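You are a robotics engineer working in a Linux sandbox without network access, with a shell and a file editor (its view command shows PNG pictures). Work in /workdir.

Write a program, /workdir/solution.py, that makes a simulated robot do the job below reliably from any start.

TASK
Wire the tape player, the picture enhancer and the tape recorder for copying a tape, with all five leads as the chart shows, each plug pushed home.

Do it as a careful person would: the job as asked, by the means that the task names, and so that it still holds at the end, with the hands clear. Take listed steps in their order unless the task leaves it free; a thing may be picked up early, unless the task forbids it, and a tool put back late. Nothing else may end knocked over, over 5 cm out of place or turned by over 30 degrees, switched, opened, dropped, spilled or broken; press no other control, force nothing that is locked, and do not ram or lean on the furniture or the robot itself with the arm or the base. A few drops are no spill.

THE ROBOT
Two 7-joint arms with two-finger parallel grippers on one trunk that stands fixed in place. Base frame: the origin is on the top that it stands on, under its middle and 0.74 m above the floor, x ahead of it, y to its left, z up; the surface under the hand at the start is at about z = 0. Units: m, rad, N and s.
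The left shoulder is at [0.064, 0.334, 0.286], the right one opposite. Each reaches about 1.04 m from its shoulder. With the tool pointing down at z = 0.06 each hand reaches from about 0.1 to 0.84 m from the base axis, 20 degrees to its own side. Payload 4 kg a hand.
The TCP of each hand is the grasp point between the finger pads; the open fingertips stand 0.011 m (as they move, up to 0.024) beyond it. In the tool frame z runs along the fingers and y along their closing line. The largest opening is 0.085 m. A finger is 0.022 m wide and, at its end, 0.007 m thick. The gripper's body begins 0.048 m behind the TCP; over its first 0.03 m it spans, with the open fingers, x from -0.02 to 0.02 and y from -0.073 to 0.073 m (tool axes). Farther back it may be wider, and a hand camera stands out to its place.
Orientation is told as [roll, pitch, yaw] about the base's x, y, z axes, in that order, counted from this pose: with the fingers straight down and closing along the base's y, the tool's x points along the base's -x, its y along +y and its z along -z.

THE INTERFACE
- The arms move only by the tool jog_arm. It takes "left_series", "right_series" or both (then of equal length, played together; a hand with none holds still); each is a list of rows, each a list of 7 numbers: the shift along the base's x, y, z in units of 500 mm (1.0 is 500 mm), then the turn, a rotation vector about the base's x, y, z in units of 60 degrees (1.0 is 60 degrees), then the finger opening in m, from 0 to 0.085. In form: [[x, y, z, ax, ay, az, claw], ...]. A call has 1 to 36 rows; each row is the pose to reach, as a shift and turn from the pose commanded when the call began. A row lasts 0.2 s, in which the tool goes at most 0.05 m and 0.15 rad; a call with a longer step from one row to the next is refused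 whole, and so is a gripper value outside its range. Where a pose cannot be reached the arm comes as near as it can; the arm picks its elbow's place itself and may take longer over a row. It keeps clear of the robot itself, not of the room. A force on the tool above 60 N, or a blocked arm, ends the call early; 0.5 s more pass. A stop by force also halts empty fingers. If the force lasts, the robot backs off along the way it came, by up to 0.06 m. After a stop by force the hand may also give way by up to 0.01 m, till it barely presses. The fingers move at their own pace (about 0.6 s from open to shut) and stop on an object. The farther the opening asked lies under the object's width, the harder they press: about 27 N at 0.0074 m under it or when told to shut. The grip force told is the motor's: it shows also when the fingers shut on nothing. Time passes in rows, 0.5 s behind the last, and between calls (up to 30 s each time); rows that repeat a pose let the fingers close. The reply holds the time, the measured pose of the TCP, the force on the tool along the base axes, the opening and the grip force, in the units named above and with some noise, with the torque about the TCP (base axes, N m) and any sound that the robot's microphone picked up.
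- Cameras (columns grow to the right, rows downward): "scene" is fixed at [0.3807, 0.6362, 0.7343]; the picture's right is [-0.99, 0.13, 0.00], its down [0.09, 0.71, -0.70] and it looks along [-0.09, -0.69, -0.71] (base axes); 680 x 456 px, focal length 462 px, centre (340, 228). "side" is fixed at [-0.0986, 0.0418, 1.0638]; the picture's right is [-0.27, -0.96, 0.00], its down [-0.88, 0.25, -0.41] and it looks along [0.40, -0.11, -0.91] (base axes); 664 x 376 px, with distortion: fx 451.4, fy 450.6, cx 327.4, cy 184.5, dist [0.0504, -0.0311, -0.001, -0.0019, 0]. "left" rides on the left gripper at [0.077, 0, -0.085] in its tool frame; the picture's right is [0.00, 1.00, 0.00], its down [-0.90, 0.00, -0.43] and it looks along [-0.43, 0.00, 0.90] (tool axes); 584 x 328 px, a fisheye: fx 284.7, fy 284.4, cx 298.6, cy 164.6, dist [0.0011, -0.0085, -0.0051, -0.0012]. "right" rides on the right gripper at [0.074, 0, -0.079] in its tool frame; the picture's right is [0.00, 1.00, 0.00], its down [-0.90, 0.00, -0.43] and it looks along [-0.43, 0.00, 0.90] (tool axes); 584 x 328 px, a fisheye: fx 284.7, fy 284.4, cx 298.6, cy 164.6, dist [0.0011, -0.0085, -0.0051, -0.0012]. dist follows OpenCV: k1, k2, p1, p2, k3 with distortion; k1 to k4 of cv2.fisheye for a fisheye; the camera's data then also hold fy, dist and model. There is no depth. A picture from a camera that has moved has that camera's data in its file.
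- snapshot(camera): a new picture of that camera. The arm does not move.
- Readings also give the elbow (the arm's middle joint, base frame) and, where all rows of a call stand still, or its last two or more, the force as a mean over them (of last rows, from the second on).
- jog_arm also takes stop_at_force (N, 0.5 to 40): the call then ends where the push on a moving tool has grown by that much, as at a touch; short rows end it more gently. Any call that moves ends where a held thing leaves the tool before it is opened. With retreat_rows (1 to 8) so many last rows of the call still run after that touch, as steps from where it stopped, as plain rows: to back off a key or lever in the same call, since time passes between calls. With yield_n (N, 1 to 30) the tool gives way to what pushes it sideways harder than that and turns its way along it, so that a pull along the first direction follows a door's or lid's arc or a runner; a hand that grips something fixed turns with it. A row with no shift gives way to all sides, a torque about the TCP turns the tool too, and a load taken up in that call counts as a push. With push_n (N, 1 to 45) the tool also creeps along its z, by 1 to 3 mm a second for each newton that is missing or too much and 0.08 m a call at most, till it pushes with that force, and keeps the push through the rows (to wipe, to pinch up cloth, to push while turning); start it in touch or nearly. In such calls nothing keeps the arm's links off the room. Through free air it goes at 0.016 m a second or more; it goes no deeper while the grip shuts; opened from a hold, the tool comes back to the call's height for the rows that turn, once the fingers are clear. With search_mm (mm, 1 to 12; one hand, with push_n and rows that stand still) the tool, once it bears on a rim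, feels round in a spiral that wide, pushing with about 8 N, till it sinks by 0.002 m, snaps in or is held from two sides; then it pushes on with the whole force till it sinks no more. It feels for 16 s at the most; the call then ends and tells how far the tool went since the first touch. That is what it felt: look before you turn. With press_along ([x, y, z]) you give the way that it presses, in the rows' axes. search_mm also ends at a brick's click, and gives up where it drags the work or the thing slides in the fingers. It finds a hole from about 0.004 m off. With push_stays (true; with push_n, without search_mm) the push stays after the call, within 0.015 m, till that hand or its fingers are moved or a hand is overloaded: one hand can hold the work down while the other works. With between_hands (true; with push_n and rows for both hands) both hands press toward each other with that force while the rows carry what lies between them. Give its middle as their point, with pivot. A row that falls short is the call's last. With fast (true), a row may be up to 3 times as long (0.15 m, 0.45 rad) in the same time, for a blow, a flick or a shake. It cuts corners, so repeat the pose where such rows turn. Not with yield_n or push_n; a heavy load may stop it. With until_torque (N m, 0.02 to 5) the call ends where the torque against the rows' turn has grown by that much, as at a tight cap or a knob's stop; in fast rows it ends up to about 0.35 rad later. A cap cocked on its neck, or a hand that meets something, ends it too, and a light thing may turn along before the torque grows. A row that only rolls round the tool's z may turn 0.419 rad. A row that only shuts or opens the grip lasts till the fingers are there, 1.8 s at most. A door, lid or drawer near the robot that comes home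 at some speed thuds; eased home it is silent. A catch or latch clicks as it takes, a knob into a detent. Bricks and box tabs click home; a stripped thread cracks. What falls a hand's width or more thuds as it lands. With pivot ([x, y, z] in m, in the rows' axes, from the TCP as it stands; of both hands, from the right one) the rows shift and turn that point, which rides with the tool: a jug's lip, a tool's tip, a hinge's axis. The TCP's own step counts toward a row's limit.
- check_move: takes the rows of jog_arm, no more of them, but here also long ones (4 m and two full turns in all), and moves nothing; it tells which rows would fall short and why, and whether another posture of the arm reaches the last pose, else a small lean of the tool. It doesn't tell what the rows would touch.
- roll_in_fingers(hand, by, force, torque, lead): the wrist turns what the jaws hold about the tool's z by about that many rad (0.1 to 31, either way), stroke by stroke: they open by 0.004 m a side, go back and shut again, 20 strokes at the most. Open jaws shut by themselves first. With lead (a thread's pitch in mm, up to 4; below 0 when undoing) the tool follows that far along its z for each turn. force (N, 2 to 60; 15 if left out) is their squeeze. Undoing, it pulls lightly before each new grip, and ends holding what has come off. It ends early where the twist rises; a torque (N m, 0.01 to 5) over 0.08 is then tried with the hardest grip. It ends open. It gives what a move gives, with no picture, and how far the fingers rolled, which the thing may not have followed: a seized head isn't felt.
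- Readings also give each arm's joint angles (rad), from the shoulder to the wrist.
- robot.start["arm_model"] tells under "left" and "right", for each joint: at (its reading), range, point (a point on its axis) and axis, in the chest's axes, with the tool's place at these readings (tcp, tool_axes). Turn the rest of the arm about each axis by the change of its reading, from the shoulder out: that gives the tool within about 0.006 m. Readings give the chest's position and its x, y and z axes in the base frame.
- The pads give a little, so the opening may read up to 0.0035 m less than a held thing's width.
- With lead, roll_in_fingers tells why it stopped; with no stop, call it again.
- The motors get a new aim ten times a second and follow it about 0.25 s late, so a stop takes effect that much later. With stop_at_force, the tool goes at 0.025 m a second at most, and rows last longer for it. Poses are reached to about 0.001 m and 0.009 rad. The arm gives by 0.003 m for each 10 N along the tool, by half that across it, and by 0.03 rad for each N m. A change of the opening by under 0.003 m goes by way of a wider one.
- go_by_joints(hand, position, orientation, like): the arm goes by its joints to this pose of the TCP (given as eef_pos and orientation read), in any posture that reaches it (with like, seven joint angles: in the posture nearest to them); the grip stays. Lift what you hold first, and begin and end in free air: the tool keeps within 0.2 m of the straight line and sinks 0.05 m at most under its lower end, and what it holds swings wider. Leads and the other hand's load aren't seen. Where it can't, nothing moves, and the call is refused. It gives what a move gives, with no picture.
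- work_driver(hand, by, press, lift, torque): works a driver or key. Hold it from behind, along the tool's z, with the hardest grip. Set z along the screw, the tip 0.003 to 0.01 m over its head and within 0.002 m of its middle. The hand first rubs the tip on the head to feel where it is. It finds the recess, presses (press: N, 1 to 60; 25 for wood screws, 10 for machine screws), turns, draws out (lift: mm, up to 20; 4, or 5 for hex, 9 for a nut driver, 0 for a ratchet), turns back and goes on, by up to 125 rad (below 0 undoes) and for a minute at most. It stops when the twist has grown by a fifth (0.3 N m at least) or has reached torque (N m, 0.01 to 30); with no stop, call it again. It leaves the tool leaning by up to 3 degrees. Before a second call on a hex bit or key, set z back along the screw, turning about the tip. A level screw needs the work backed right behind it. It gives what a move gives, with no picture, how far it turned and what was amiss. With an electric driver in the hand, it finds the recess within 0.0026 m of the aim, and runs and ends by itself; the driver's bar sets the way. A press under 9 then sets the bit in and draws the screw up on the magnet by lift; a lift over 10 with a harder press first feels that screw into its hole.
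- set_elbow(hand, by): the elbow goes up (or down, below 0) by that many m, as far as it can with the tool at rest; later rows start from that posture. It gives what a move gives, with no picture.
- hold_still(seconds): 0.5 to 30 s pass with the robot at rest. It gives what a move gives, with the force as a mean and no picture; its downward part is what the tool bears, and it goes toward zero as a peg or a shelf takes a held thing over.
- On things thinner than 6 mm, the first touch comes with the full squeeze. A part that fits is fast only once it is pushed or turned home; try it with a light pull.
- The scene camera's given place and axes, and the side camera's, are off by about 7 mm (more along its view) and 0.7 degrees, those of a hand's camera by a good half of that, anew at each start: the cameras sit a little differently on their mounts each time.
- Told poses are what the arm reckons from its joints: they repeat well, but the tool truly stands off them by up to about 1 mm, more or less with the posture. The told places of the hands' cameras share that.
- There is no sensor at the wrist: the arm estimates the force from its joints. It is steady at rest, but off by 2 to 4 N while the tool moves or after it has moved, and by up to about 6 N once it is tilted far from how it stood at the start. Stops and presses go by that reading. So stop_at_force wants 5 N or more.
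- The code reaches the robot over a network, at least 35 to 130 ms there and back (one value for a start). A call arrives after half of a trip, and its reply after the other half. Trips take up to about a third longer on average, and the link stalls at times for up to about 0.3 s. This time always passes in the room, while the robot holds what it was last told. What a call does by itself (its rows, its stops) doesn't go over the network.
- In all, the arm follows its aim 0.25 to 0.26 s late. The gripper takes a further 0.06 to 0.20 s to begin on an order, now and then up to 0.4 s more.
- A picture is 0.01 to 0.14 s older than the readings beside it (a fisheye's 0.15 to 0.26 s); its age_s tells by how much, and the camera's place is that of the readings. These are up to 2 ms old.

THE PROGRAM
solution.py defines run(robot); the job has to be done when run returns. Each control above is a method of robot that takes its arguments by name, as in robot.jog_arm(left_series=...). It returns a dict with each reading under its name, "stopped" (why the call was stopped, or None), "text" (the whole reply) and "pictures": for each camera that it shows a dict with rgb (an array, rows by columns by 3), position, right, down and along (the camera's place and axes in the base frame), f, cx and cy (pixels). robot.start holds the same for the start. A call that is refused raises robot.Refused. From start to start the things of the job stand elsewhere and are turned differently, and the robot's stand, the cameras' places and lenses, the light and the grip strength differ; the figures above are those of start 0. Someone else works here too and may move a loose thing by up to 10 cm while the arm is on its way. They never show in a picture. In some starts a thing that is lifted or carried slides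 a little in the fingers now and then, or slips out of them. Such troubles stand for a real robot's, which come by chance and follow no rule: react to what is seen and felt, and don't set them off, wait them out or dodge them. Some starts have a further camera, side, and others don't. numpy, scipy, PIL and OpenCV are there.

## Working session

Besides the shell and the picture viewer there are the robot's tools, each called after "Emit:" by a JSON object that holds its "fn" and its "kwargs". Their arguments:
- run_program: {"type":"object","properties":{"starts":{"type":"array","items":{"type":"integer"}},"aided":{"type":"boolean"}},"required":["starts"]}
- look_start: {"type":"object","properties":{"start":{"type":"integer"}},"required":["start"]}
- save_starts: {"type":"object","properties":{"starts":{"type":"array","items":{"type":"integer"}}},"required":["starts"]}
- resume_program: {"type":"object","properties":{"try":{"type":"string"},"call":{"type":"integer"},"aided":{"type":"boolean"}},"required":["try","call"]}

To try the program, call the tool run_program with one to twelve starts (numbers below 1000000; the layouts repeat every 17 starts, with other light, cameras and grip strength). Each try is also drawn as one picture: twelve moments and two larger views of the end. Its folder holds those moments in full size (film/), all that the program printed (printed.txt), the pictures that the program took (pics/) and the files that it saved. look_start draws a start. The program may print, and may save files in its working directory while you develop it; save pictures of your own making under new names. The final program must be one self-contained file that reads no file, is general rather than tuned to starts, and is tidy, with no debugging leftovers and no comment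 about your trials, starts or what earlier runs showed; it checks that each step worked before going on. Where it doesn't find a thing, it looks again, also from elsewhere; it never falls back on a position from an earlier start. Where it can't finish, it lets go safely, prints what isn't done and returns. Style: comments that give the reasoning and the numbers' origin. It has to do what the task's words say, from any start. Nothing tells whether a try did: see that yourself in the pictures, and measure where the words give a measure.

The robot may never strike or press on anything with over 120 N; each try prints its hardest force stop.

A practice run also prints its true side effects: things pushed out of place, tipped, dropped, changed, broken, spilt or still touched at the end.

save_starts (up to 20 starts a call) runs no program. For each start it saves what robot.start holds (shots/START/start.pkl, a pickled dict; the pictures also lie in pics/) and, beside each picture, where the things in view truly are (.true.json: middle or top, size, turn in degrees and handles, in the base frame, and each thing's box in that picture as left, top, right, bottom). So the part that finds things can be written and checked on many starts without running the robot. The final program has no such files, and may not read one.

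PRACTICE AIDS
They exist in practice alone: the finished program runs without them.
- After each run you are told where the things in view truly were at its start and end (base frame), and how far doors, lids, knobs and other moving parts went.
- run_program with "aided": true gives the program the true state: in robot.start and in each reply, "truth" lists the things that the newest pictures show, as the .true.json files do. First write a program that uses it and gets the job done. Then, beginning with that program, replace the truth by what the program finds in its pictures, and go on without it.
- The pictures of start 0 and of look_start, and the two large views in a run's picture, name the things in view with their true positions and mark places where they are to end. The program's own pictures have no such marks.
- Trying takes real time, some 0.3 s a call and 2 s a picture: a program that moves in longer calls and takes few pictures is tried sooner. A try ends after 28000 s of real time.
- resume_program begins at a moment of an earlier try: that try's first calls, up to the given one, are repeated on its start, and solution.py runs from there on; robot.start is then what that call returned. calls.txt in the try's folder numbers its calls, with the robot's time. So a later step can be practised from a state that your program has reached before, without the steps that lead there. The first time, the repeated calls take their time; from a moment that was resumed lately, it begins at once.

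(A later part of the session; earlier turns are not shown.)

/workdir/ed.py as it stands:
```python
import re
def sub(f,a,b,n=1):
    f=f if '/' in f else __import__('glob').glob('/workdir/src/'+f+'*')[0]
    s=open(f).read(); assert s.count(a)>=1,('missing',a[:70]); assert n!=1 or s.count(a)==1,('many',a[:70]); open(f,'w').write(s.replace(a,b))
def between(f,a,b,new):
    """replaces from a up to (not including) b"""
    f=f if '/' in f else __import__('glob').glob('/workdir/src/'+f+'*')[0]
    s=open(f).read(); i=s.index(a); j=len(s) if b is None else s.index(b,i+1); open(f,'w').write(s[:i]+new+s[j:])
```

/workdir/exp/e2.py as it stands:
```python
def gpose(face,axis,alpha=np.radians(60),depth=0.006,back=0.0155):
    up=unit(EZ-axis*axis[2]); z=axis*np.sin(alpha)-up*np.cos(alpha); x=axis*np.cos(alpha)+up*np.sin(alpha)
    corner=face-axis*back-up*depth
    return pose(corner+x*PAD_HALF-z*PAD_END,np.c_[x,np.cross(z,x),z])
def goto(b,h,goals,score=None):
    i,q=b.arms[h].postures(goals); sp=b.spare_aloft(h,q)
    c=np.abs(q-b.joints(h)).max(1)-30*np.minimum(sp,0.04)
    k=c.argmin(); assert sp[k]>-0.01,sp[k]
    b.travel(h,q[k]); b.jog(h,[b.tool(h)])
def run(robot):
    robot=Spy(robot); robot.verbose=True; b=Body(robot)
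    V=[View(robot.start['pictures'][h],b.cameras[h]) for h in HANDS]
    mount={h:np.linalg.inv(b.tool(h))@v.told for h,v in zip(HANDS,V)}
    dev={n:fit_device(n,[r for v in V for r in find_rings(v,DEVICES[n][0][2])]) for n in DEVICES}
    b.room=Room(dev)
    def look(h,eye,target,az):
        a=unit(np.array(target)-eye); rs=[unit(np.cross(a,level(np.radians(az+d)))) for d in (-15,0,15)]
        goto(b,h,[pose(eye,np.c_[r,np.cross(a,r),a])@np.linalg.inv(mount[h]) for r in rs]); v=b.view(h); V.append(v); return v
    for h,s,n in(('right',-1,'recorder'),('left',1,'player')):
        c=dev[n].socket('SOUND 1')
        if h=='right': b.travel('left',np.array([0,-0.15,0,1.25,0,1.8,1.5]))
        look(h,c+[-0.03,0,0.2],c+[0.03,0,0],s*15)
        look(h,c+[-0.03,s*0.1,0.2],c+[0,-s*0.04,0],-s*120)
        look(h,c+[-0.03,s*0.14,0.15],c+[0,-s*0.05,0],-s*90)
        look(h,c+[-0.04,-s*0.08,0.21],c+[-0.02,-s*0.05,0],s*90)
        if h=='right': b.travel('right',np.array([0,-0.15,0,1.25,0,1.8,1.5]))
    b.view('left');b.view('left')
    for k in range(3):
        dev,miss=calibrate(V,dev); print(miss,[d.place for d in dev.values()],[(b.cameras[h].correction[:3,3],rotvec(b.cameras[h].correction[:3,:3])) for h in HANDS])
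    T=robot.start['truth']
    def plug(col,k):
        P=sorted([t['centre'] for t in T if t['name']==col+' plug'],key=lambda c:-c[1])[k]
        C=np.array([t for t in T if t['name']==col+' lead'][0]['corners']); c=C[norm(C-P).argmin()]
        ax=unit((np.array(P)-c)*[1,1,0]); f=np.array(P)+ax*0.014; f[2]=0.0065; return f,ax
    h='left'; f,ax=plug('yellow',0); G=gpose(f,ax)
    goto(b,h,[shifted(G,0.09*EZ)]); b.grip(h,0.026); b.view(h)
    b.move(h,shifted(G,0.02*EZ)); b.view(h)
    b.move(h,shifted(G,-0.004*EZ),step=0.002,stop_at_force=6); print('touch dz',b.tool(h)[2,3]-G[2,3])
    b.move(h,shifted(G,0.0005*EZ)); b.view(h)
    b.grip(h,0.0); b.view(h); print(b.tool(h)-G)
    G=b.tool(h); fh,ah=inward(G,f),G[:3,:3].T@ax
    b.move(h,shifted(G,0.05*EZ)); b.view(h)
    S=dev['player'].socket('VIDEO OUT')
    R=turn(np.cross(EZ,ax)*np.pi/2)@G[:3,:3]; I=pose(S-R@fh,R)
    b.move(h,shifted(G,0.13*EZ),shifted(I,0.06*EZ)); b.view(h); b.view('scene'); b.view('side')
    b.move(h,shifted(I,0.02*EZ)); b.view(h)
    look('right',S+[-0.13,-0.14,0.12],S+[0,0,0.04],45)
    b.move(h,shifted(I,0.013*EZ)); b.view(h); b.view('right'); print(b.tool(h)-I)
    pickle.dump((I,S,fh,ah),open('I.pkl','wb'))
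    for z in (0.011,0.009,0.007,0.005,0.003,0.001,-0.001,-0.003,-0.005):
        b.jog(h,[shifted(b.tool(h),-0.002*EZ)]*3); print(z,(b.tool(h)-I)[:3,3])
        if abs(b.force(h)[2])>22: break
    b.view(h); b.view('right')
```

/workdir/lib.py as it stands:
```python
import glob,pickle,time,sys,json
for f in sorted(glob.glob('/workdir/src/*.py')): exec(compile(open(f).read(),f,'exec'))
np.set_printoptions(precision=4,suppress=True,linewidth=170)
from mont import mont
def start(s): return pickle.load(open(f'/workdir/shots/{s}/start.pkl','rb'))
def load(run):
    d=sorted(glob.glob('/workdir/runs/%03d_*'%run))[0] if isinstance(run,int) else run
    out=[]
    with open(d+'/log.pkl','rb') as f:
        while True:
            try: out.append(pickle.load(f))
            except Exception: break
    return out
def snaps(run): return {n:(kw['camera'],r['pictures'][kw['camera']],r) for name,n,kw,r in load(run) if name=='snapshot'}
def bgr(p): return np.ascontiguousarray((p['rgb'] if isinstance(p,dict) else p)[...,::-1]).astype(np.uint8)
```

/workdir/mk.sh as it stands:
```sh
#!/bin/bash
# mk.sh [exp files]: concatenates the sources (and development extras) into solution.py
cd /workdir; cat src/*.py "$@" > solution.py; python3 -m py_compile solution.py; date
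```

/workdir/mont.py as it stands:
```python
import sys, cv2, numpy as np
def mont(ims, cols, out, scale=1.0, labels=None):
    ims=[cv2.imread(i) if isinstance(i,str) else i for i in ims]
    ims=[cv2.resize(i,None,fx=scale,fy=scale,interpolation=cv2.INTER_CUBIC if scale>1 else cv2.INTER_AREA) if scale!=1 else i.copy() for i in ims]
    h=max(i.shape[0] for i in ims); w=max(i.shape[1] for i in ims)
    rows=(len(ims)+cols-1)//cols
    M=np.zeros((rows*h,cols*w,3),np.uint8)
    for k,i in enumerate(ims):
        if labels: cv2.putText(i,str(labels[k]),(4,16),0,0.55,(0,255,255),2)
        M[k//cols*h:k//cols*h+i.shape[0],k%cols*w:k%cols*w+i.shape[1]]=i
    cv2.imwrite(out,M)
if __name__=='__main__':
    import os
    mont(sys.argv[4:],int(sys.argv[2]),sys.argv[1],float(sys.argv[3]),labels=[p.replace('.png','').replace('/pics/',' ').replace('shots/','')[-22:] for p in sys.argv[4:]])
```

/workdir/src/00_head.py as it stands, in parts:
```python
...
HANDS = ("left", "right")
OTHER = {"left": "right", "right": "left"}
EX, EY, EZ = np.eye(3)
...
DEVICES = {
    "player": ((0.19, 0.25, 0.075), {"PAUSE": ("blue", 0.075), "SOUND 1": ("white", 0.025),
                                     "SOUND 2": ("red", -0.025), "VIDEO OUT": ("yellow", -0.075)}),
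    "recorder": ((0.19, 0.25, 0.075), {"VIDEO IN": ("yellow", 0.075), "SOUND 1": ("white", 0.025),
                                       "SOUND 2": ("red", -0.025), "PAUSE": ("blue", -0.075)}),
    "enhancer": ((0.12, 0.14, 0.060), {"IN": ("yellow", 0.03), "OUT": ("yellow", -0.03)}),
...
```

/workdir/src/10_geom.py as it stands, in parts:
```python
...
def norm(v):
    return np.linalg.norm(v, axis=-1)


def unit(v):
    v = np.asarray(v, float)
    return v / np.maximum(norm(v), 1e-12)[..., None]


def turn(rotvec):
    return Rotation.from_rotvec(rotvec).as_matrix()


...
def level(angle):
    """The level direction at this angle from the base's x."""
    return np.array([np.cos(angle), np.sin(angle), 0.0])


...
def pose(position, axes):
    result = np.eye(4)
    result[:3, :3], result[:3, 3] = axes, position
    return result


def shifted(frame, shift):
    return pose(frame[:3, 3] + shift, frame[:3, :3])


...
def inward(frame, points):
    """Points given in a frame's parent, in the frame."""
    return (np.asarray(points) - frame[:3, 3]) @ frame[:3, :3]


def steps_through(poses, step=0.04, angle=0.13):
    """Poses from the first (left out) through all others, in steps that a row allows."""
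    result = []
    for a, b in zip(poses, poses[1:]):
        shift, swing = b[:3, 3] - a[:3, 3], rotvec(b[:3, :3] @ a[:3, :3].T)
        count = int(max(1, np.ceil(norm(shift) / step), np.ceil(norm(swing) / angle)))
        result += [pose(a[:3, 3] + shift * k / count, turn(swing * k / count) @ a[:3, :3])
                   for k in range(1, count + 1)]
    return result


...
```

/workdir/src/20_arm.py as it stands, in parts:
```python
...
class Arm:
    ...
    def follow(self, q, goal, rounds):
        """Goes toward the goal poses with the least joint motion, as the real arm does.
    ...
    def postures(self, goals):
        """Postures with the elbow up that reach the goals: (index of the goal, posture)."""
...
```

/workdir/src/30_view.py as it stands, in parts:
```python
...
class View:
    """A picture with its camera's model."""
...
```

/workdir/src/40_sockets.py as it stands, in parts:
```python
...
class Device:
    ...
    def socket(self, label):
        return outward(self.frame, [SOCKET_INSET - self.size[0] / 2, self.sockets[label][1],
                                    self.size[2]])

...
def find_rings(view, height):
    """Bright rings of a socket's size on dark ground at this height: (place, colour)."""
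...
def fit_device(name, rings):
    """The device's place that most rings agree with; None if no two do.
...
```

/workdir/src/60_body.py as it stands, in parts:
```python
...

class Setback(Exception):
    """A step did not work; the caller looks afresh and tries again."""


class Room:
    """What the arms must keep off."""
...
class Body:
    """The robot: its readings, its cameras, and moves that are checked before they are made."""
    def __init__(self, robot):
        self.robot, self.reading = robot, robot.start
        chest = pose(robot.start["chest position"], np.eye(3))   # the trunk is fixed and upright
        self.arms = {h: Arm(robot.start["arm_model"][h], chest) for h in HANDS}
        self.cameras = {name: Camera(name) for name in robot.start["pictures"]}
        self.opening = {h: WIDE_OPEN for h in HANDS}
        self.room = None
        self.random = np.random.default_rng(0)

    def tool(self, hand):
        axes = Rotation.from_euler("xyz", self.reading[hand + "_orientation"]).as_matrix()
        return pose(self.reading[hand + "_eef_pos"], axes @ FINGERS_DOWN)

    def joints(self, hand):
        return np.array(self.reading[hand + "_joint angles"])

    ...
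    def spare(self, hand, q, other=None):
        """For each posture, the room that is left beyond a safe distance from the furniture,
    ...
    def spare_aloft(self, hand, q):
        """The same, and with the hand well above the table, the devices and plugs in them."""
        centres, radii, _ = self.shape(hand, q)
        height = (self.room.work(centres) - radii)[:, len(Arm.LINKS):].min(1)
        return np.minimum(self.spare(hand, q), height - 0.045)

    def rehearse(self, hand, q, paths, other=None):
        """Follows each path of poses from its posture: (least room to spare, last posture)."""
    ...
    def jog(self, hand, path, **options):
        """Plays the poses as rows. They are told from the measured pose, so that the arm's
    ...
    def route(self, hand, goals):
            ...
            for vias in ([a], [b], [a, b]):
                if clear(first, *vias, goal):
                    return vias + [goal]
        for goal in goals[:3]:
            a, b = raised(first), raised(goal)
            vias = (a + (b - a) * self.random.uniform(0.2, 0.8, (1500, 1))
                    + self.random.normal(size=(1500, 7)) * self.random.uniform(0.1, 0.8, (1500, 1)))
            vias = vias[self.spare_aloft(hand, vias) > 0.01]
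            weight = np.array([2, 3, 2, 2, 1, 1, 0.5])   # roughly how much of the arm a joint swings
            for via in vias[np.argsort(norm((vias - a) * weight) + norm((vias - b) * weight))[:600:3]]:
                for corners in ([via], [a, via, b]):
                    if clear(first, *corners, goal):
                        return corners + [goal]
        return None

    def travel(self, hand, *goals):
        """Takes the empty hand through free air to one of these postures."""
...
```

```bash
cd /workdir; cat >> src/60_body.py <<'E'

    def mount(self, hand):
        """The hand camera's pose in tool axes."""
        return self.told_mount[hand] @ self.cameras[hand].correction

    def park(self, hand):
        """Draws the arm up over its own column, where it is in nobody's way."""
        if np.abs(self.joints(hand) - PARKED)[:6].max() > 0.1:
            self.travel(hand, np.r_[PARKED[:6], np.clip(self.joints(hand)[6], -2, 2)])

    def look_at(self, hand, target, eyes, tops=None):
        """A picture of the target from one of the places `eyes`, the one that is nearest for
        the arm. `tops` are the directions that the picture's top may point in."""
        if tops is None:
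            tops = [level(a) for a in np.arange(0, 2 * np.pi, np.pi / 6)]
        goals = []
        for eye, top in itertools.product(eyes, tops):
            along = unit(target - eye)
            right = unit(np.cross(along, top))
            # The fingers hide the picture's foot, so the target is put above its middle.
            axes = np.c_[right, np.cross(along, right), along] @ turn(-0.17 * EX)
            goals.append(pose(eye, axes) @ np.linalg.inv(self.mount(hand)))
        _, q = self.arms[hand].postures(goals)
        q = q[self.spare_aloft(hand, q) > 0.005]
        effort = norm((q - self.joints(hand)) * JOINT_WEIGHT)
        self.travel(hand, *q[np.argsort(effort)[:12]])
        self.jog(hand, [self.tool(hand)])   # a picture is up to 0.26 s old
        return self.view(hand)
E
python3 - <<'E'
from ed import *
sub('60','''            weight = np.array([2, 3, 2, 2, 1, 1, 0.5])   # roughly how much of the arm a joint swings
            for via in vias[np.argsort(norm((vias - a) * weight) + norm((vias - b) * weight))[:600:3]]:''','''            effort = norm((vias - a) * JOINT_WEIGHT) + norm((vias - b) * JOINT_WEIGHT)
            for via in vias[np.argsort(effort)[:600:3]]:''')
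sub('60','''

class Setback''','''JOINT_WEIGHT = np.array([1.5, 2, 1.5, 1.5, 1, 1, 0.8])   # big joints swing more of the arm
PARKED = np.array([0, -0.15, 0, 1.25, 0, 1.8, 0])        # upper arm upright, hand 0.55 m high


class Setback''')
sub('60','''        self.room = None
''','''        self.first_views = [View(picture, self.cameras[name])
                            for name, picture in robot.start["pictures"].items()]
        self.told_mount = {view.camera.name: np.linalg.inv(self.tool(view.camera.name)) @ view.told
                           for view in self.first_views if view.camera.name in HANDS}
        self.room = None
''')
between('exp/e2.py','    def look(h,eye','    b.view(\'left\');b.view','''    for h,s,n in(('right',-1,'recorder'),('left',1,'player')):
        c=dev[n].socket('SOUND 1'); b.park(OTHER[h])
        V.append(b.look_at(h,c+[-0.04,0,0],[c+[-0.05,0,0.22]],[-EX,EX,level(3),level(-3)]))
        V.append(b.look_at(h,c,[c+[-0.03,-s*0.07,0.19]],[s*EY]))
        V.append(b.look_at(h,c,[c+[-0.03,s*0.17,0.14]],[s*EY]))
        V.append(b.look_at(h,c,[c+[-0.1,-s*0.14,0.14]],[np.array([-.1,-s*.14,0])]))
    b.park('right')
''')
sub('exp/e2.py',"look('right',S+[-0.13,-0.14,0.12],S+[0,0,0.04],45)","b.look_at('right',S+[0,0,0.03],[S+[-0.16,-0.14,0.12],S+[-0.2,-0.1,0.12],S+[-0.1,-0.2,0.15],S+[-0.2,-0.2,0.15]])")
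E
./mk.sh exp/dev.py exp/e2.py; time python3 mock.py 12 | cut -c1-60 | grep -v jog_arm | head -50
```

```text
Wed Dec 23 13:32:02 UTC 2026
   #1 2.8 go_by_joints left [0.3513, 0.3288, 0.5439] F [0.0,
   #2 4.9 go_by_joints right [0.4665, -0.2157, 0.1968] F [0.
   #5 7.2 go_by_joints right [0.4665, -0.2157, 0.3168] F [0.
   #6 22.1 go_by_joints right [0.4484, -0.1267, 0.1545] F [0
   #9 30.1 go_by_joints right [0.4365, -0.2703, 0.1891] F [0
   #12 33.9 go_by_joints right [0.3203, -0.235, 0.1469] F [0
   #13 37.0 go_by_joints right [0.4267, -0.1584, 0.1906] F [
   #16 40.8 go_by_joints right [0.3514, -0.3285, 0.5438] F [
   #17 43.8 go_by_joints left [0.4767, 0.2397, 0.1951] F [0.
   #20 60.3 go_by_joints left [0.4589, 0.1487, 0.1526] F [0.
   #23 68.2 go_by_joints left [0.4467, 0.2908, 0.1892] F [0.
   #26 71.8 go_by_joints left [0.3435, 0.2707, 0.144] F [0.0
   #27 74.6 go_by_joints left [0.4359, 0.1834, 0.1905] F [0.
0.047093721743462054 [array([0.5202, 0.2163, 0.002 ]), array
0.04928581599560259 [array([0.5196, 0.2166, 0.0044]), array(
0.04681050086163462 [array([0.5196, 0.2166, 0.0043]), array(
   #32 80.9 go_by_joints left [0.3538, 0.3804, 0.1119] F [0.
touch dz -0.004026279441628828
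[[-0.      0.     -0.     -0.0001]
 [-0.      0.      0.     -0.    ]
 [ 0.      0.      0.      0.0005]
 [ 0.      0.      0.      0.    ]]Traceback (most recent call last):
  File "/workdir/mock.py", line 31, in <module>
    os.chdir('/workdir/tmp'); run(Mock(int(sys.argv[1])))
                              ~~~^^^^^^^^^^^^^^^^^^^^^^^^
  File "/workdir/solution.py", line 732, in run
    b.move(h,shifted(G,0.13*EZ),shifted(I,0.06*EZ)); b.view(h); b.view('scene'); b.view('side')
    ~~~~~~^^^^^^^^^^^^^^^^^^^^^^^^^^^^^^^^^^^^^^^^^
  File "/workdir/solution.py", line 565, in move
    raise Setback("the arm has no room for that move")
<run_path>.Setback: the arm has no room for that move

real	0m2.565s
user	0m2.625s
sys	0m0.119s
```

```bash
cd /workdir; cat > k3.py <<'E'
from lib import *
exec(open('exp/e2.py').read())
class R: start=start(12)
b=Body(R); dev={n:fit_device(n,[r for v in b.first_views if v.camera.name in HANDS for r in find_rings(v,DEVICES[n][0][2])]) for n in DEVICES}; b.room=Room(dev)
h='left';f=np.array([0.351,0.411,0.0065]);ax=level(1.69);G=gpose(f,ax);H=shifted(G,0.09*EZ)
i,q=b.arms[h].postures([H]); S=dev['player'].socket('VIDEO OUT'); fh=inward(G,f)
for k in range(len(q)):
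  if b.spare(h,q[k:k+1],PARKED)[0]<0: continue
  print(q[k].round(2),end=' ')
  P=[]
  for d in (-30,0,30,60,90,120,150):
    Rr=turn(EZ*np.radians(d))@turn(np.cross(EZ,ax)*np.pi/2)@G[:3,:3]; I=pose(S-Rr@fh,Rr)
    P.append(steps_through([H,G,shifted(G,0.13*EZ),shifted(I,0.06*EZ),I]))
  l,qe=b.rehearse(h,np.tile(q[k],(len(P),1)),P,PARKED); print(l.round(3),qe[1].round(2))
E
python3 k3.py
```

```text
[ 0.04  1.05 -0.82  2.03  1.04  1.75  2.95] [-0.032 -0.037 -0.025 -0.013 -0.013 -0.013 -0.013] [-0.1   0.87 -1.01  1.98  0.98  1.69  3.14]
[ 0.64  0.83  0.08  2.05  0.75  1.19 -2.89] [-0.012 -0.012 -0.012 -0.034 -0.039 -0.033 -0.042] [-0.31  0.65 -0.55  2.01 -0.43  0.47 -1.44]
[ 0.57  0.83 -0.02  2.05  0.79  1.24 -2.94] [-0.024 -0.024 -0.024 -0.036 -0.036 -0.044 -0.037] [-0.37  0.67 -0.64  2.   -0.29  0.45 -1.56]
[ 0.81  0.85  0.32  2.06  0.63  1.08 -2.74] [ 0.02   0.02   0.02  -0.015 -0.041 -0.036 -0.045] [-0.15  0.6  -0.31  2.01 -0.69  0.55 -1.19]
[ 1.2   1.06  0.94  2.07  0.14  0.88 -2.15] [ 0.034  0.038  0.031 -1.    -0.021 -0.039 -0.04 ] [ 0.34  0.58  0.37  2.03 -1.1   0.83 -0.84]
[ 1.3   1.21  1.16  2.08 -0.13  0.88 -1.85] [ 0.034  0.038  0.029  0.011  0.032 -0.052 -0.04 ] [ 0.52  0.63  0.64  2.04 -1.2   0.97 -0.76]
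[ 1.35  1.3   1.27  2.08 -0.28  0.91 -1.67] [ 0.034  0.038  0.029  0.01   0.025 -0.034 -0.044] [ 0.62  0.68  0.79  2.04 -1.25  1.07 -0.72]
```

```bash
cd /workdir; python3 - <<'E'
from ed import *
between('10','        result += [pose(a[:3, 3] + shift * k','    return result\n\n\ndef box','''        shares = np.arange(1, count + 1)[:, None] / count
        result += map(pose, a[:3, 3] + shares * shift, turn(shares * swing) @ a[:3, :3])
''')
sub('exp/e2.py',"goto(b,h,[shifted(G,0.09*EZ)]);","b.travel(h,b.arms[h].follow(np.array([[1.1,1.0,0.8,2.07,0.3,0.9,-2.3]]),shifted(G,0.09*EZ),8)[0][0]);")
sub('exp/e2.py',"R=turn(np.cross(EZ,ax)*np.pi/2)@G","R=turn(EZ*0.3)@turn(np.cross(EZ,ax)*np.pi/2)@G")
E
./mk.sh exp/dev.py exp/e2.py; time python3 mock.py 12 | cut -c1-60 | grep -v jog_arm | tail -12|head -3
```

```text
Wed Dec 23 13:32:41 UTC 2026
 [ 0.    -0.     0.     0.   ]
 [ 0.    -0.    -0.     0.013]
 [ 0.     0.     0.     0.   ]]
real	0m2.573s
user	0m2.634s
sys	0m0.148s
```

Emit:
{"fn": "run_program", "kwargs": {"starts": [12], "aided": true}}

```text
start 12: the program ran to its end; ended at 130 s after 68 calls; force stops 0; side effects: dub yellow lead a is still touched; picture: runs/005_start12/film.png
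truly, at the start (base frame, m): yellow lead middle [0.363, 0.226, 0.002]; yellow plug middle [0.353, 0.397, 0.007], turned 7.0 degrees; yellow plug middle [0.373, 0.054, 0.007], turned 8.0 degrees; green lead middle [0.388, -0.181, 0.002]; green plug middle [0.393, -0.009, 0.007], turned 3.0 degrees; green plug middle [0.382, -0.352, 0.007], turned 2.0 degrees; white lead middle [0.318, 0.107, 0.002]; white plug middle [0.312, 0.438, 0.007], turned 8.0 degrees; white plug middle [0.325, -0.225, 0.006], turned 2.0 degrees; red lead middle [0.221, 0.012, 0.003]; red plug middle [0.258, 0.341, 0.006], turned -4.0 degrees; red plug middle [0.192, -0.317, 0.006], turned 177.0 degrees; blue lead middle [0.2, -0.066, 0.002]; blue plug middle [0.136, 0.328, 0.007], turned 12.0 degrees; blue plug middle [0.225, -0.457, 0.006], turned -14.0 degrees; tape player middle [0.518, 0.22, 0.038], turned -90.0 degrees
truly, at the end (base frame, m): yellow lead middle [0.451, 0.089, 0.081]; yellow plug middle [0.465, 0.145, 0.089], turned -72.0 degrees; yellow plug middle [0.354, 0.034, 0.007], turned -54.0 degrees; green lead middle [0.388, -0.181, 0.002]; green plug middle [0.393, -0.009, 0.007], turned 3.0 degrees; green plug middle [0.382, -0.352, 0.007], turned 2.0 degrees; white lead middle [0.318, 0.107, 0.002]; white plug middle [0.312, 0.438, 0.007], turned 6.0 degrees; white plug middle [0.325, -0.225, 0.007], turned 4.0 degrees; red lead middle [0.221, 0.012, 0.003]; red plug middle [0.258, 0.341, 0.006], turned -4.0 degrees; red plug middle [0.192, -0.317, 0.006], turned 177.0 degrees; blue lead middle [0.2, -0.066, 0.002]; blue plug middle [0.136, 0.328, 0.007], turned 12.0 degrees; blue plug middle [0.225, -0.457, 0.006], turned -14.0 degrees; tape player middle [0.518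, 0.22, 0.038], turned -90.0 degrees
 [0.3536, 0.3808, 0.1123] F [3.74, 0.53, 2.21] gap 0.0256
   #36 96.1 jog_arm left [0.3538, 0.3802, 0.0415] F [1.3, 0.2, 0.7] gap 0.0256
   #38 99.3 jog_arm left [0.3538, 0.3803, 0.0218] F [1.0, 2.3, 3.3] gap 0.0256 stopped in row 12 (left hand): the force on the tool changed by as much as was asked; the commanded pose now lies on the row's line, as far along as the tool got
touch dz -0.00012627944162882723
   #39 100.3 jog_arm left [0.3535, 0.3802, 0.0226] F [0.9, 2.1, 3.2] gap 0.0256
   #41 101.7 jog_arm left [0.3535, 0.3803, 0.0225] F [1.08, 1.47, 2.36] gap 0.0128
[[-0.0035 -0.0003 -0.0055 -0.0003]
 [-0.0035  0.0065  0.0016 -0.0001]
 [ 0.0019  0.0005  0.0033  0.0006]
 [ 0.      0.      0.      0.    ]]
   #43 103.0 jog_arm left [0.3536, 0.3805, 0.072] F [0.6, -0.6, -0.6] gap 0.0128
   #45 107.2 jog_arm left [0.4596, 0.1594, 0.166] F [-0.6, -0.4, -0.1] gap 0.0128
   #49 108.8 jog_arm left [0.4588, 0.1598, 0.1257] F [-0.8, 2.3, -2.6] gap 0.0128
   #51 112.5 go_by_joints right [0.4187, -0.0054, 0.4258] F [0.4, 1.2, -2.1] gap 0.0851 dq 0.009
   #52 116.1 go_by_joints right [0.4269, 0.0526, 0.2205] F [1.1, 1.2, -1.0] gap 0.0851 dq 0.038
   #53 116.9 jog_arm right [0.4271, 0.0526, 0.2207] F [0.9, 1.21, -1.02] gap 0.0851
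   #55 118.0 jog_arm left [0.4589, 0.1597, 0.1186] F [-2.2, 0.9, 1.1] gap 0.0128
[[ 0.0011 -0.0006  0.0054 -0.0002]
 [-0.0008  0.0018 -0.0001  0.0002]
 [-0.0019  0.0048  0.0011  0.0129]
 [ 0.      0.      0.      0.    ]]
   #58 119.5 jog_arm left [0.4593, 0.1596, 0.1159] F [-1.47, 2.34, 0.23] gap 0.0128
0.011 [0.0002 0.0001 0.0102]
   #59 120.7 jog_arm left [0.4595, 0.1597, 0.1145] F [-1.62, 2.19, -0.1] gap 0.0128
0.009 [0.0004 0.0002 0.0088]
   #60 121.9 jog_arm left [0.4591, 0.1595, 0.1136] F [-1.09, 2.13, 1.58] gap 0.0128
0.007 [-0.     -0.      0.0079]
   #61 123.2 jog_arm left [0.4591, 0.1597, 0.112] F [-1.47, 2.34, 4.05] gap 0.0128
0.005 [-0.      0.0002  0.0063]
   #62 124.4 jog_arm left [0.4591, 0.1597, 0.111] F [-2.4, 2.48, 4.97] gap 0.0128
0.003 [-0.      0.0002  0.0053]
   #63 125.6 jog_arm left [0.4591, 0.1597, 0.11] F [-3.32, 2.55, 7.21] gap 0.0128
0.001 [-0.      0.0002  0.0043]
   #64 126.8 jog_arm left [0.459, 0.1598, 0.1088] F [-4.18, 3.0, 9.8] gap 0.0128
-0.001 [-0.0001  0.0003  0.0031]
   #65 128.1 jog_arm left [0.4592, 0.1596, 0.1063] F [-2.68, 3.08, 8.54] gap 0.0128 heard: snap
-0.003 [0.0001 0.0001 0.0006]
   #66 129.3 jog_arm left [0.4592, 0.1596, 0.1049] F [-2.2, 3.25, 8.98] gap 0.0128
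-0.005 [ 0.0001  0.0001 -0.0008]
```

```bash
cd /workdir; d=$(ls -d runs/* | tail -1); cut -c1-400 $d/printed.txt | awk 'NR>22 || !/jog_arm/' | head -42
```

```text
   #1 3.2 go_by_joints left [0.3507, 0.3288, 0.5441] F [0.3, -0.3, 1.1] gap 0.0851 dq 0.037
   #2 5.2 go_by_joints right [0.4665, -0.2155, 0.1968] F [-0.5, -0.7, 0.1] gap 0.0851 dq 0.02
   #5 7.8 go_by_joints right [0.4666, -0.2162, 0.3174] F [-0.3, 0.1, -1.7] gap 0.0851 dq 0.009
   #6 23.2 go_by_joints right [0.4486, -0.1268, 0.1541] F [0.6, -1.0, -0.4] gap 0.0851 dq 0.062
   #9 31.6 go_by_joints right [0.4362, -0.27, 0.1886] F [1.1, 0.4, -0.1] gap 0.0851 dq 0.039
   #12 35.9 go_by_joints right [0.3192, -0.2358, 0.1472] F [0.5, 0.9, -0.4] gap 0.0851 dq 0.029
   #13 39.1 go_by_joints right [0.4269, -0.1578, 0.1898] F [1.3, -1.1, -1.9] gap 0.0851 dq 0.011
   #16 43.2 go_by_joints right [0.3505, -0.3287, 0.5443] F [1.3, 0.6, -1.6] gap 0.0851 dq 0.042
   #17 46.4 go_by_joints left [0.477, 0.2391, 0.195] F [2.3, 1.4, 0.8] gap 0.0851 dq 0.009
   #20 63.6 go_by_joints left [0.4587, 0.1491, 0.153] F [0.9, 0.4, 1.7] gap 0.0851 dq 0.031
   #23 71.8 go_by_joints left [0.4469, 0.2907, 0.1887] F [0.9, 0.2, -1.6] gap 0.0851 dq 0.045
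   #26 75.9 go_by_joints left [0.3239, 0.2732, 0.146] F [1.3, -0.1, 0.5] gap 0.0851 dq 0.01
   #27 79.1 go_by_joints left [0.4358, 0.1829, 0.1904] F [1.5, 0.3, 0.7] gap 0.0851 dq 0.016
0.1526023760073518 [array([ 0.5202,  0.2188, -0.0011]), array([ 0.5109, -0.2348, -0.065 ]), array([0.482 , 0.0043, 0.0048])] [(array([0.0041, 0.0039, 0.0036]), array([-0.0014,  0.0001,  0.0043])), (array([ 0.0012, -0.0028, -0.0116]), array([ 0.0017,  0.0019, -0.0018]))]
0.22468975321369425 [array([ 0.5198,  0.2195, -0.0002]), array([ 0.5108, -0.2346, -0.0647]), array([0.4818, 0.0052, 0.0061])] [(array([0.0048, 0.0037, 0.0041]), array([-0.0017, -0.0002,  0.0044])), (array([ 0.001 , -0.0028, -0.0119]), array([ 0.0021,  0.0029, -0.0024]))]
0.22171264387309456 [array([ 0.5198,  0.2195, -0.    ]), array([ 0.5108, -0.2346, -0.0646]), array([0.4818, 0.0051, 0.0065])] [(array([0.0048, 0.0038, 0.0041]), array([-0.0013, -0.0002,  0.0043])), (array([ 0.001 , -0.0028, -0.0119]), array([ 0.002 ,  0.003 , -0.0025]))]
   #32 91.5 go_by_joints left [0.3538, 0.3802, 0.232] F [1.6, 1.1, 1.3] gap 0.0851 dq 0.013
   #33 93.2 go_by_joints left [0.3535, 0.3808, 0.1122] F [3.1, -0.6, 2.3] gap 0.0851 dq 0.019
   #34 94.8 jog_arm left [0.3536, 0.3808, 0.1123] F [3.74, 0.53, 2.21] gap 0.0256
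   #36 96.1 jog_arm left [0.3538, 0.3802, 0.0415] F [1.3, 0.2, 0.7] gap 0.0256
   #38 99.3 jog_arm left [0.3538, 0.3803, 0.0218] F [1.0, 2.3, 3.3] gap 0.0256 stopped in row 12 (left hand): the force on the tool changed by as much as was asked; the commanded pose now lies on the row's line, as far along as the tool got
touch dz -0.00012627944162882723
   #39 100.3 jog_arm left [0.3535, 0.3802, 0.0226] F [0.9, 2.1, 3.2] gap 0.0256
   #41 101.7 jog_arm left [0.3535, 0.3803, 0.0225] F [1.08, 1.47, 2.36] gap 0.0128
[[-0.0035 -0.0003 -0.0055 -0.0003]
 [-0.0035  0.0065  0.0016 -0.0001]
 [ 0.0019  0.0005  0.0033  0.0006]
 [ 0.      0.      0.      0.    ]]
   #43 103.0 jog_arm left [0.3536, 0.3805, 0.072] F [0.6, -0.6, -0.6] gap 0.0128
   #45 107.2 jog_arm left [0.4596, 0.1594, 0.166] F [-0.6, -0.4, -0.1] gap 0.0128
   #49 108.8 jog_arm left [0.4588, 0.1598, 0.1257] F [-0.8, 2.3, -2.6] gap 0.0128
   #51 112.5 go_by_joints right [0.4187, -0.0054, 0.4258] F [0.4, 1.2, -2.1] gap 0.0851 dq 0.009
   #52 116.1 go_by_joints right [0.4269, 0.0526, 0.2205] F [1.1, 1.2, -1.0] gap 0.0851 dq 0.038
   #53 116.9 jog_arm right [0.4271, 0.0526, 0.2207] F [0.9, 1.21, -1.02] gap 0.0851
   #55 118.0 jog_arm left [0.4589, 0.1597, 0.1186] F [-2.2, 0.9, 1.1] gap 0.0128
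[[ 0.0011 -0.0006  0.0054 -0.0002]
 [-0.0008  0.0018 -0.0001  0.0002]
 [-0.0019  0.0048  0.0011  0.0129]
 [ 0.      0.      0.      0.    ]]
   #58 119.5 jog_arm left [0.4593, 0.1596, 0.1159] F [-1.47, 2.34, 0.23] gap 0.0128
0.011 [0.0002 0.0001 0.0102]
   #59 120.7 jog_arm left [0.4595, 0.1597, 0.1145] F [-1.62, 2.19, -0.1] gap 0.0128
```

```bash
cd /workdir && ls && wc -l src/* exp/* && cat src/00_head.py src/10_geom.py src/20_arm.py
```

```text
__pycache__
ed.py
exp
k0.py
k1.py
k2.py
k3.py
lib.py
mk.sh
mock.py
mont.py
pics
runs
shots
show.py
solution.py
src
start0
t1.py
tmp
vis.py
   36 src/00_head.py
   83 src/10_geom.py
  111 src/20_arm.py
   59 src/30_view.py
  127 src/40_sockets.py
  252 src/60_body.py
   43 exp/base.py
   23 exp/dev.py
   24 exp/e1.py
   49 exp/e2.py
  807 total
"""Wires the tape player, the picture enhancer and the tape recorder as the chart shows."""
import itertools
from dataclasses import dataclass

import cv2
import numpy as np
from scipy import ndimage
from scipy.optimize import least_squares
from scipy.spatial import cKDTree
from scipy.spatial.transform import Rotation

HANDS = ("left", "right")
OTHER = {"left": "right", "right": "left"}
EX, EY, EZ = np.eye(3)
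FINGERS_DOWN = np.diag([-1.0, 1.0, -1.0])  # the tool's axes at orientation [0, 0, 0]

# The chart, line by line: the lead's colour and the two sockets that it joins.
CHART = {
    "yellow": (("player", "VIDEO OUT"), ("enhancer", "IN")),
    "green": (("enhancer", "OUT"), ("recorder", "VIDEO IN")),
    "white": (("player", "SOUND 1"), ("recorder", "SOUND 1")),
    "red": (("player", "SOUND 2"), ("recorder", "SOUND 2")),
    "blue": (("player", "PAUSE"), ("recorder", "PAUSE")),
}

# The devices as measured (m): depth, width and height; and for each labelled socket the colour
# of its ring and how far it lies to the left of the middle. All sockets are holes in the top.
DEVICES = {
    "player": ((0.19, 0.25, 0.075), {"PAUSE": ("blue", 0.075), "SOUND 1": ("white", 0.025),
                                     "SOUND 2": ("red", -0.025), "VIDEO OUT": ("yellow", -0.075)}),
    "recorder": ((0.19, 0.25, 0.075), {"VIDEO IN": ("yellow", 0.075), "SOUND 1": ("white", 0.025),
                                       "SOUND 2": ("red", -0.025), "PAUSE": ("blue", -0.075)}),
    "enhancer": ((0.12, 0.14, 0.060), {"IN": ("yellow", 0.03), "OUT": ("yellow", -0.03)}),
}
SOCKET_INSET = 0.040   # from a device's front to its row of sockets
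RING_RADIUS = 0.011


# ---------------------------------------------------------------------------------------------
# Geometry
# ---------------------------------------------------------------------------------------------

def norm(v):
    return np.linalg.norm(v, axis=-1)


def unit(v):
    v = np.asarray(v, float)
    return v / np.maximum(norm(v), 1e-12)[..., None]


def turn(rotvec):
    return Rotation.from_rotvec(rotvec).as_matrix()


def rotvec(matrix):
    return Rotation.from_matrix(matrix).as_rotvec()


def level(angle):
    """The level direction at this angle from the base's x."""
    return np.array([np.cos(angle), np.sin(angle), 0.0])


def heading(v):
    return np.arctan2(v[1], v[0])


def wrap(angle):
    return (angle + np.pi) % (2 * np.pi) - np.pi


def ramp(value, zero, one):
    """0 at `zero`, 1 at `one`, linear in between and flat outside."""
    return np.clip((value - zero) / (one - zero), 0, 1)


def pose(position, axes):
    result = np.eye(4)
    result[:3, :3], result[:3, 3] = axes, position
    return result


def shifted(frame, shift):
    return pose(frame[:3, 3] + shift, frame[:3, :3])


def outward(frame, points):
    """Points given in a frame, in the frame's parent."""
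    return np.asarray(points) @ frame[:3, :3].T + frame[:3, 3]


def inward(frame, points):
    """Points given in a frame's parent, in the frame."""
    return (np.asarray(points) - frame[:3, 3]) @ frame[:3, :3]


def steps_through(poses, step=0.04, angle=0.13):
    """Poses from the first (left out) through all others, in steps that a row allows."""
    result = []
    for a, b in zip(poses, poses[1:]):
        shift, swing = b[:3, 3] - a[:3, 3], rotvec(b[:3, :3] @ a[:3, :3].T)
        count = int(max(1, np.ceil(norm(shift) / step), np.ceil(norm(swing) / angle)))
        shares = np.arange(1, count + 1)[:, None] / count
        result += map(pose, a[:3, 3] + shares * shift, turn(shares * swing) @ a[:3, :3])
    return result


def box_distance(points, half):
    """Signed distance from a box that is centred on the origin."""
    x, y, z = (np.abs(points[..., i]) - half[i] for i in range(3))
    outside = np.sqrt(np.maximum(x, 0) ** 2 + np.maximum(y, 0) ** 2 + np.maximum(z, 0) ** 2)
    return outside + np.minimum(np.maximum(np.maximum(x, y), z), 0)


def segment_distance(points, a, b):
    a, b = np.asarray(a, float), np.asarray(b, float)
    share = np.clip((points - a) @ (b - a) / max((b - a) @ (b - a), 1e-12), 0, 1)
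    return norm(points - a - share[..., None] * (b - a))


# ---------------------------------------------------------------------------------------------
# The robot's shape and kinematics
# ---------------------------------------------------------------------------------------------

PAD_END = 0.0238       # how far the nearly shut fingertips stand beyond the TCP
PAD_HALF = 0.011       # half a finger's width
PAD_THICK = 0.007


def hand_balls(gap):
    """The nearly shut hand as balls (x, y, z, radius) in tool axes, after its outline."""
    balls = []
    for sx, sy in itertools.product((-1, 1), (-1, 1)):
        balls += [(sx * x, sy * y, z, r) for x, y, z, r in (
            (0.0080, gap / 2 + 0.0035, 0.0205, 0.0037),        # fingertip
            (0.0060, gap / 2 + 0.0060, 0.0110, 0.0065),        # finger
            (0.0060, gap / 2 + 0.0060, -0.0020, 0.0068),
            (0.0080, gap / 2 + 0.0080, -0.0200, 0.0100),       # its two hinges
            (0.0050, gap / 2 + 0.0230, -0.0250, 0.0100),
            (0.0080, gap / 2 + 0.0060, -0.0400, 0.0120),       # inner link
            (0.0030, gap / 4 + 0.0350, -0.0470, 0.0130),       # outer link
            (0.0030, gap / 6 + 0.0490, -0.0680, 0.0140))]      # knuckle
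    for sy in (-1, 1):
        balls += [(0.0, sy * 0.022, -0.072, 0.024),            # palm
                  (-0.042, sy * 0.010, -0.094, 0.016),         # box on the back of the hand
                  (-0.042, sy * 0.010, -0.110, 0.016),
                  (0.063, sy * 0.030, -0.153, 0.022)]          # housing on the wrist
    balls += [(0.063, 0.0, -0.153, 0.022), (0.080, 0.0, -0.097, 0.026)]   # ... and the camera
    balls += [(0.0, 0.0, z, 0.041) for z in (-0.115, -0.15, -0.185, -0.22)]
    return np.array(balls)


class Arm:
    """One arm's kinematics, for many postures at a time."""

    # The links as balls: (joints before it, between which joints, share of the way, radius).
    LINKS = ([(1, 0, 1, s, 0.052) for s in (-0.9, -0.45, 0.0, 0.45)] + [(1, 0, 1, 1.0, 0.072)]
             + [(2, 1, 3, s, 0.058) for s in (0.2, 0.35, 0.5, 0.65, 0.8)] + [(3, 1, 3, 1.0, 0.072)]
             + [(4, 3, 5, s, 0.052) for s in (0.25, 0.45, 0.65, 0.82)] + [(5, 3, 5, 1.0, 0.058)]
             + [(6, 5, 6, 0.3, 0.045)])
    COLUMN = 5   # so many of these balls make up the column that carries the shoulder

    def __init__(self, model, chest):
        self.at = np.array(model["at"])
        self.low, self.high = np.array(model["range"]).T
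        self.points = outward(chest, model["point"])
        self.axes = unit(np.array(model["axis"]) @ chest[:3, :3].T)
        self.tool = chest @ pose(model["tcp"], turn(rotvec(np.array(model["tool_axes"]).T)))
        self.skew = np.array([np.cross(np.eye(3), a) for a in self.axes])
        self.radii = np.array([link[4] for link in self.LINKS])

    def forward(self, q):
        """For postures q (n x 7): a point on each joint's axis, the axes and the tool's pose."""
        n = len(q)
        axes, origin = np.tile(np.eye(3), (n, 1, 1)), np.zeros((n, 3))
        points, directions = np.empty((n, 7, 3)), np.empty((n, 7, 3))
        for i in range(7):
            points[:, i], directions[:, i] = axes @ self.points[i] + origin, axes @ self.axes[i]
            angle, k = (q[:, i] - self.at[i])[:, None, None], self.skew[i]
            axes = axes @ (np.eye(3) + np.sin(angle) * k + (1 - np.cos(angle)) * (k @ k))
            origin = points[:, i] - axes @ self.points[i]
        tool = np.tile(np.eye(4), (n, 1, 1))
        tool[:, :3, :3], tool[:, :3, 3] = axes @ self.tool[:3, :3], axes @ self.tool[:3, 3] + origin
        return points, directions, tool

    def follow(self, q, goal, rounds):
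        """Goes toward the goal poses with the least joint motion, as the real arm does.
        Gives the postures and what is left to go."""
        goal = np.broadcast_to(goal, (len(q), 4, 4))
        for done in range(rounds + 1):
            points, directions, tool = self.forward(q)
            swing = 0.5 * np.cross(tool[:, :3, :3], goal[:, :3, :3], axis=1).sum(2)
            error = np.concatenate([goal[:, :3, 3] - tool[:, :3, 3], 0.3 * swing], 1)
            if done == rounds:
                return q, np.abs(tool - goal).max((1, 2))
            jac = np.concatenate([np.cross(directions, tool[:, None, :3, 3] - points),
                                  0.3 * directions], 2)
            gram = jac.transpose(0, 2, 1) @ jac + 1e-5 * np.eye(6)
            step = (jac @ np.linalg.solve(gram, error[..., None]))[..., 0]
            q = q + step / np.maximum(1, np.abs(step).max(1, keepdims=True) / 0.5)

    def slack(self, q):
        """How far the joint that is nearest to its end is from it."""
        return np.minimum(q - self.low, self.high - q).min(-1)

    def postures(self, goals):
        """Postures with the elbow up that reach the goals: (index of the goal, posture)."""
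        seeds = []
        for goal in goals:
            wrist = goal[:3, 3] - goal[:3, 2] * norm(self.tool[:3, 3] - self.points[5])
            facing = heading(wrist - self.points[0]) * np.sign(self.axes[0][2])
            seeds += [(facing + swivel, 0.5 + 0.2 * abs(swivel), 1.3 * swivel, 1.7, roll, bend, 0)
                      for swivel in (-1.3, -0.8, -0.4, 0, 0.4, 0.8, 1.3)
                      for roll, bend in ((0, 1.0), (0, -0.8), (1.5, 1.0), (-1.5, 1.0))]
        index = np.repeat(np.arange(len(goals)), len(seeds) // len(goals))
        q, goals = np.array(seeds), np.array(goals)[index]
        _, directions, tool = self.forward(q)
        q[:, 6] = np.arctan2((np.cross(tool[:, :3, 1], goals[:, :3, 1]) * directions[:, 6]).sum(1),
                             (tool[:, :3, 1] * goals[:, :3, 1]).sum(1))
        q, left = self.follow(q, goals, 14)
        q = wrap(q)
        good = (left < 1e-3) & (self.slack(q) > 0)
        index, q = index[good], q[good]
        _, distinct = np.unique(np.c_[index, np.round(q / 0.5)], axis=0, return_index=True)
        return index[distinct], q[distinct]

    def link_centres(self, points):
        return np.stack([points[:, a] + s * (points[:, b] - points[:, a])
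                         for _, a, b, s, _ in self.LINKS], 1)
```

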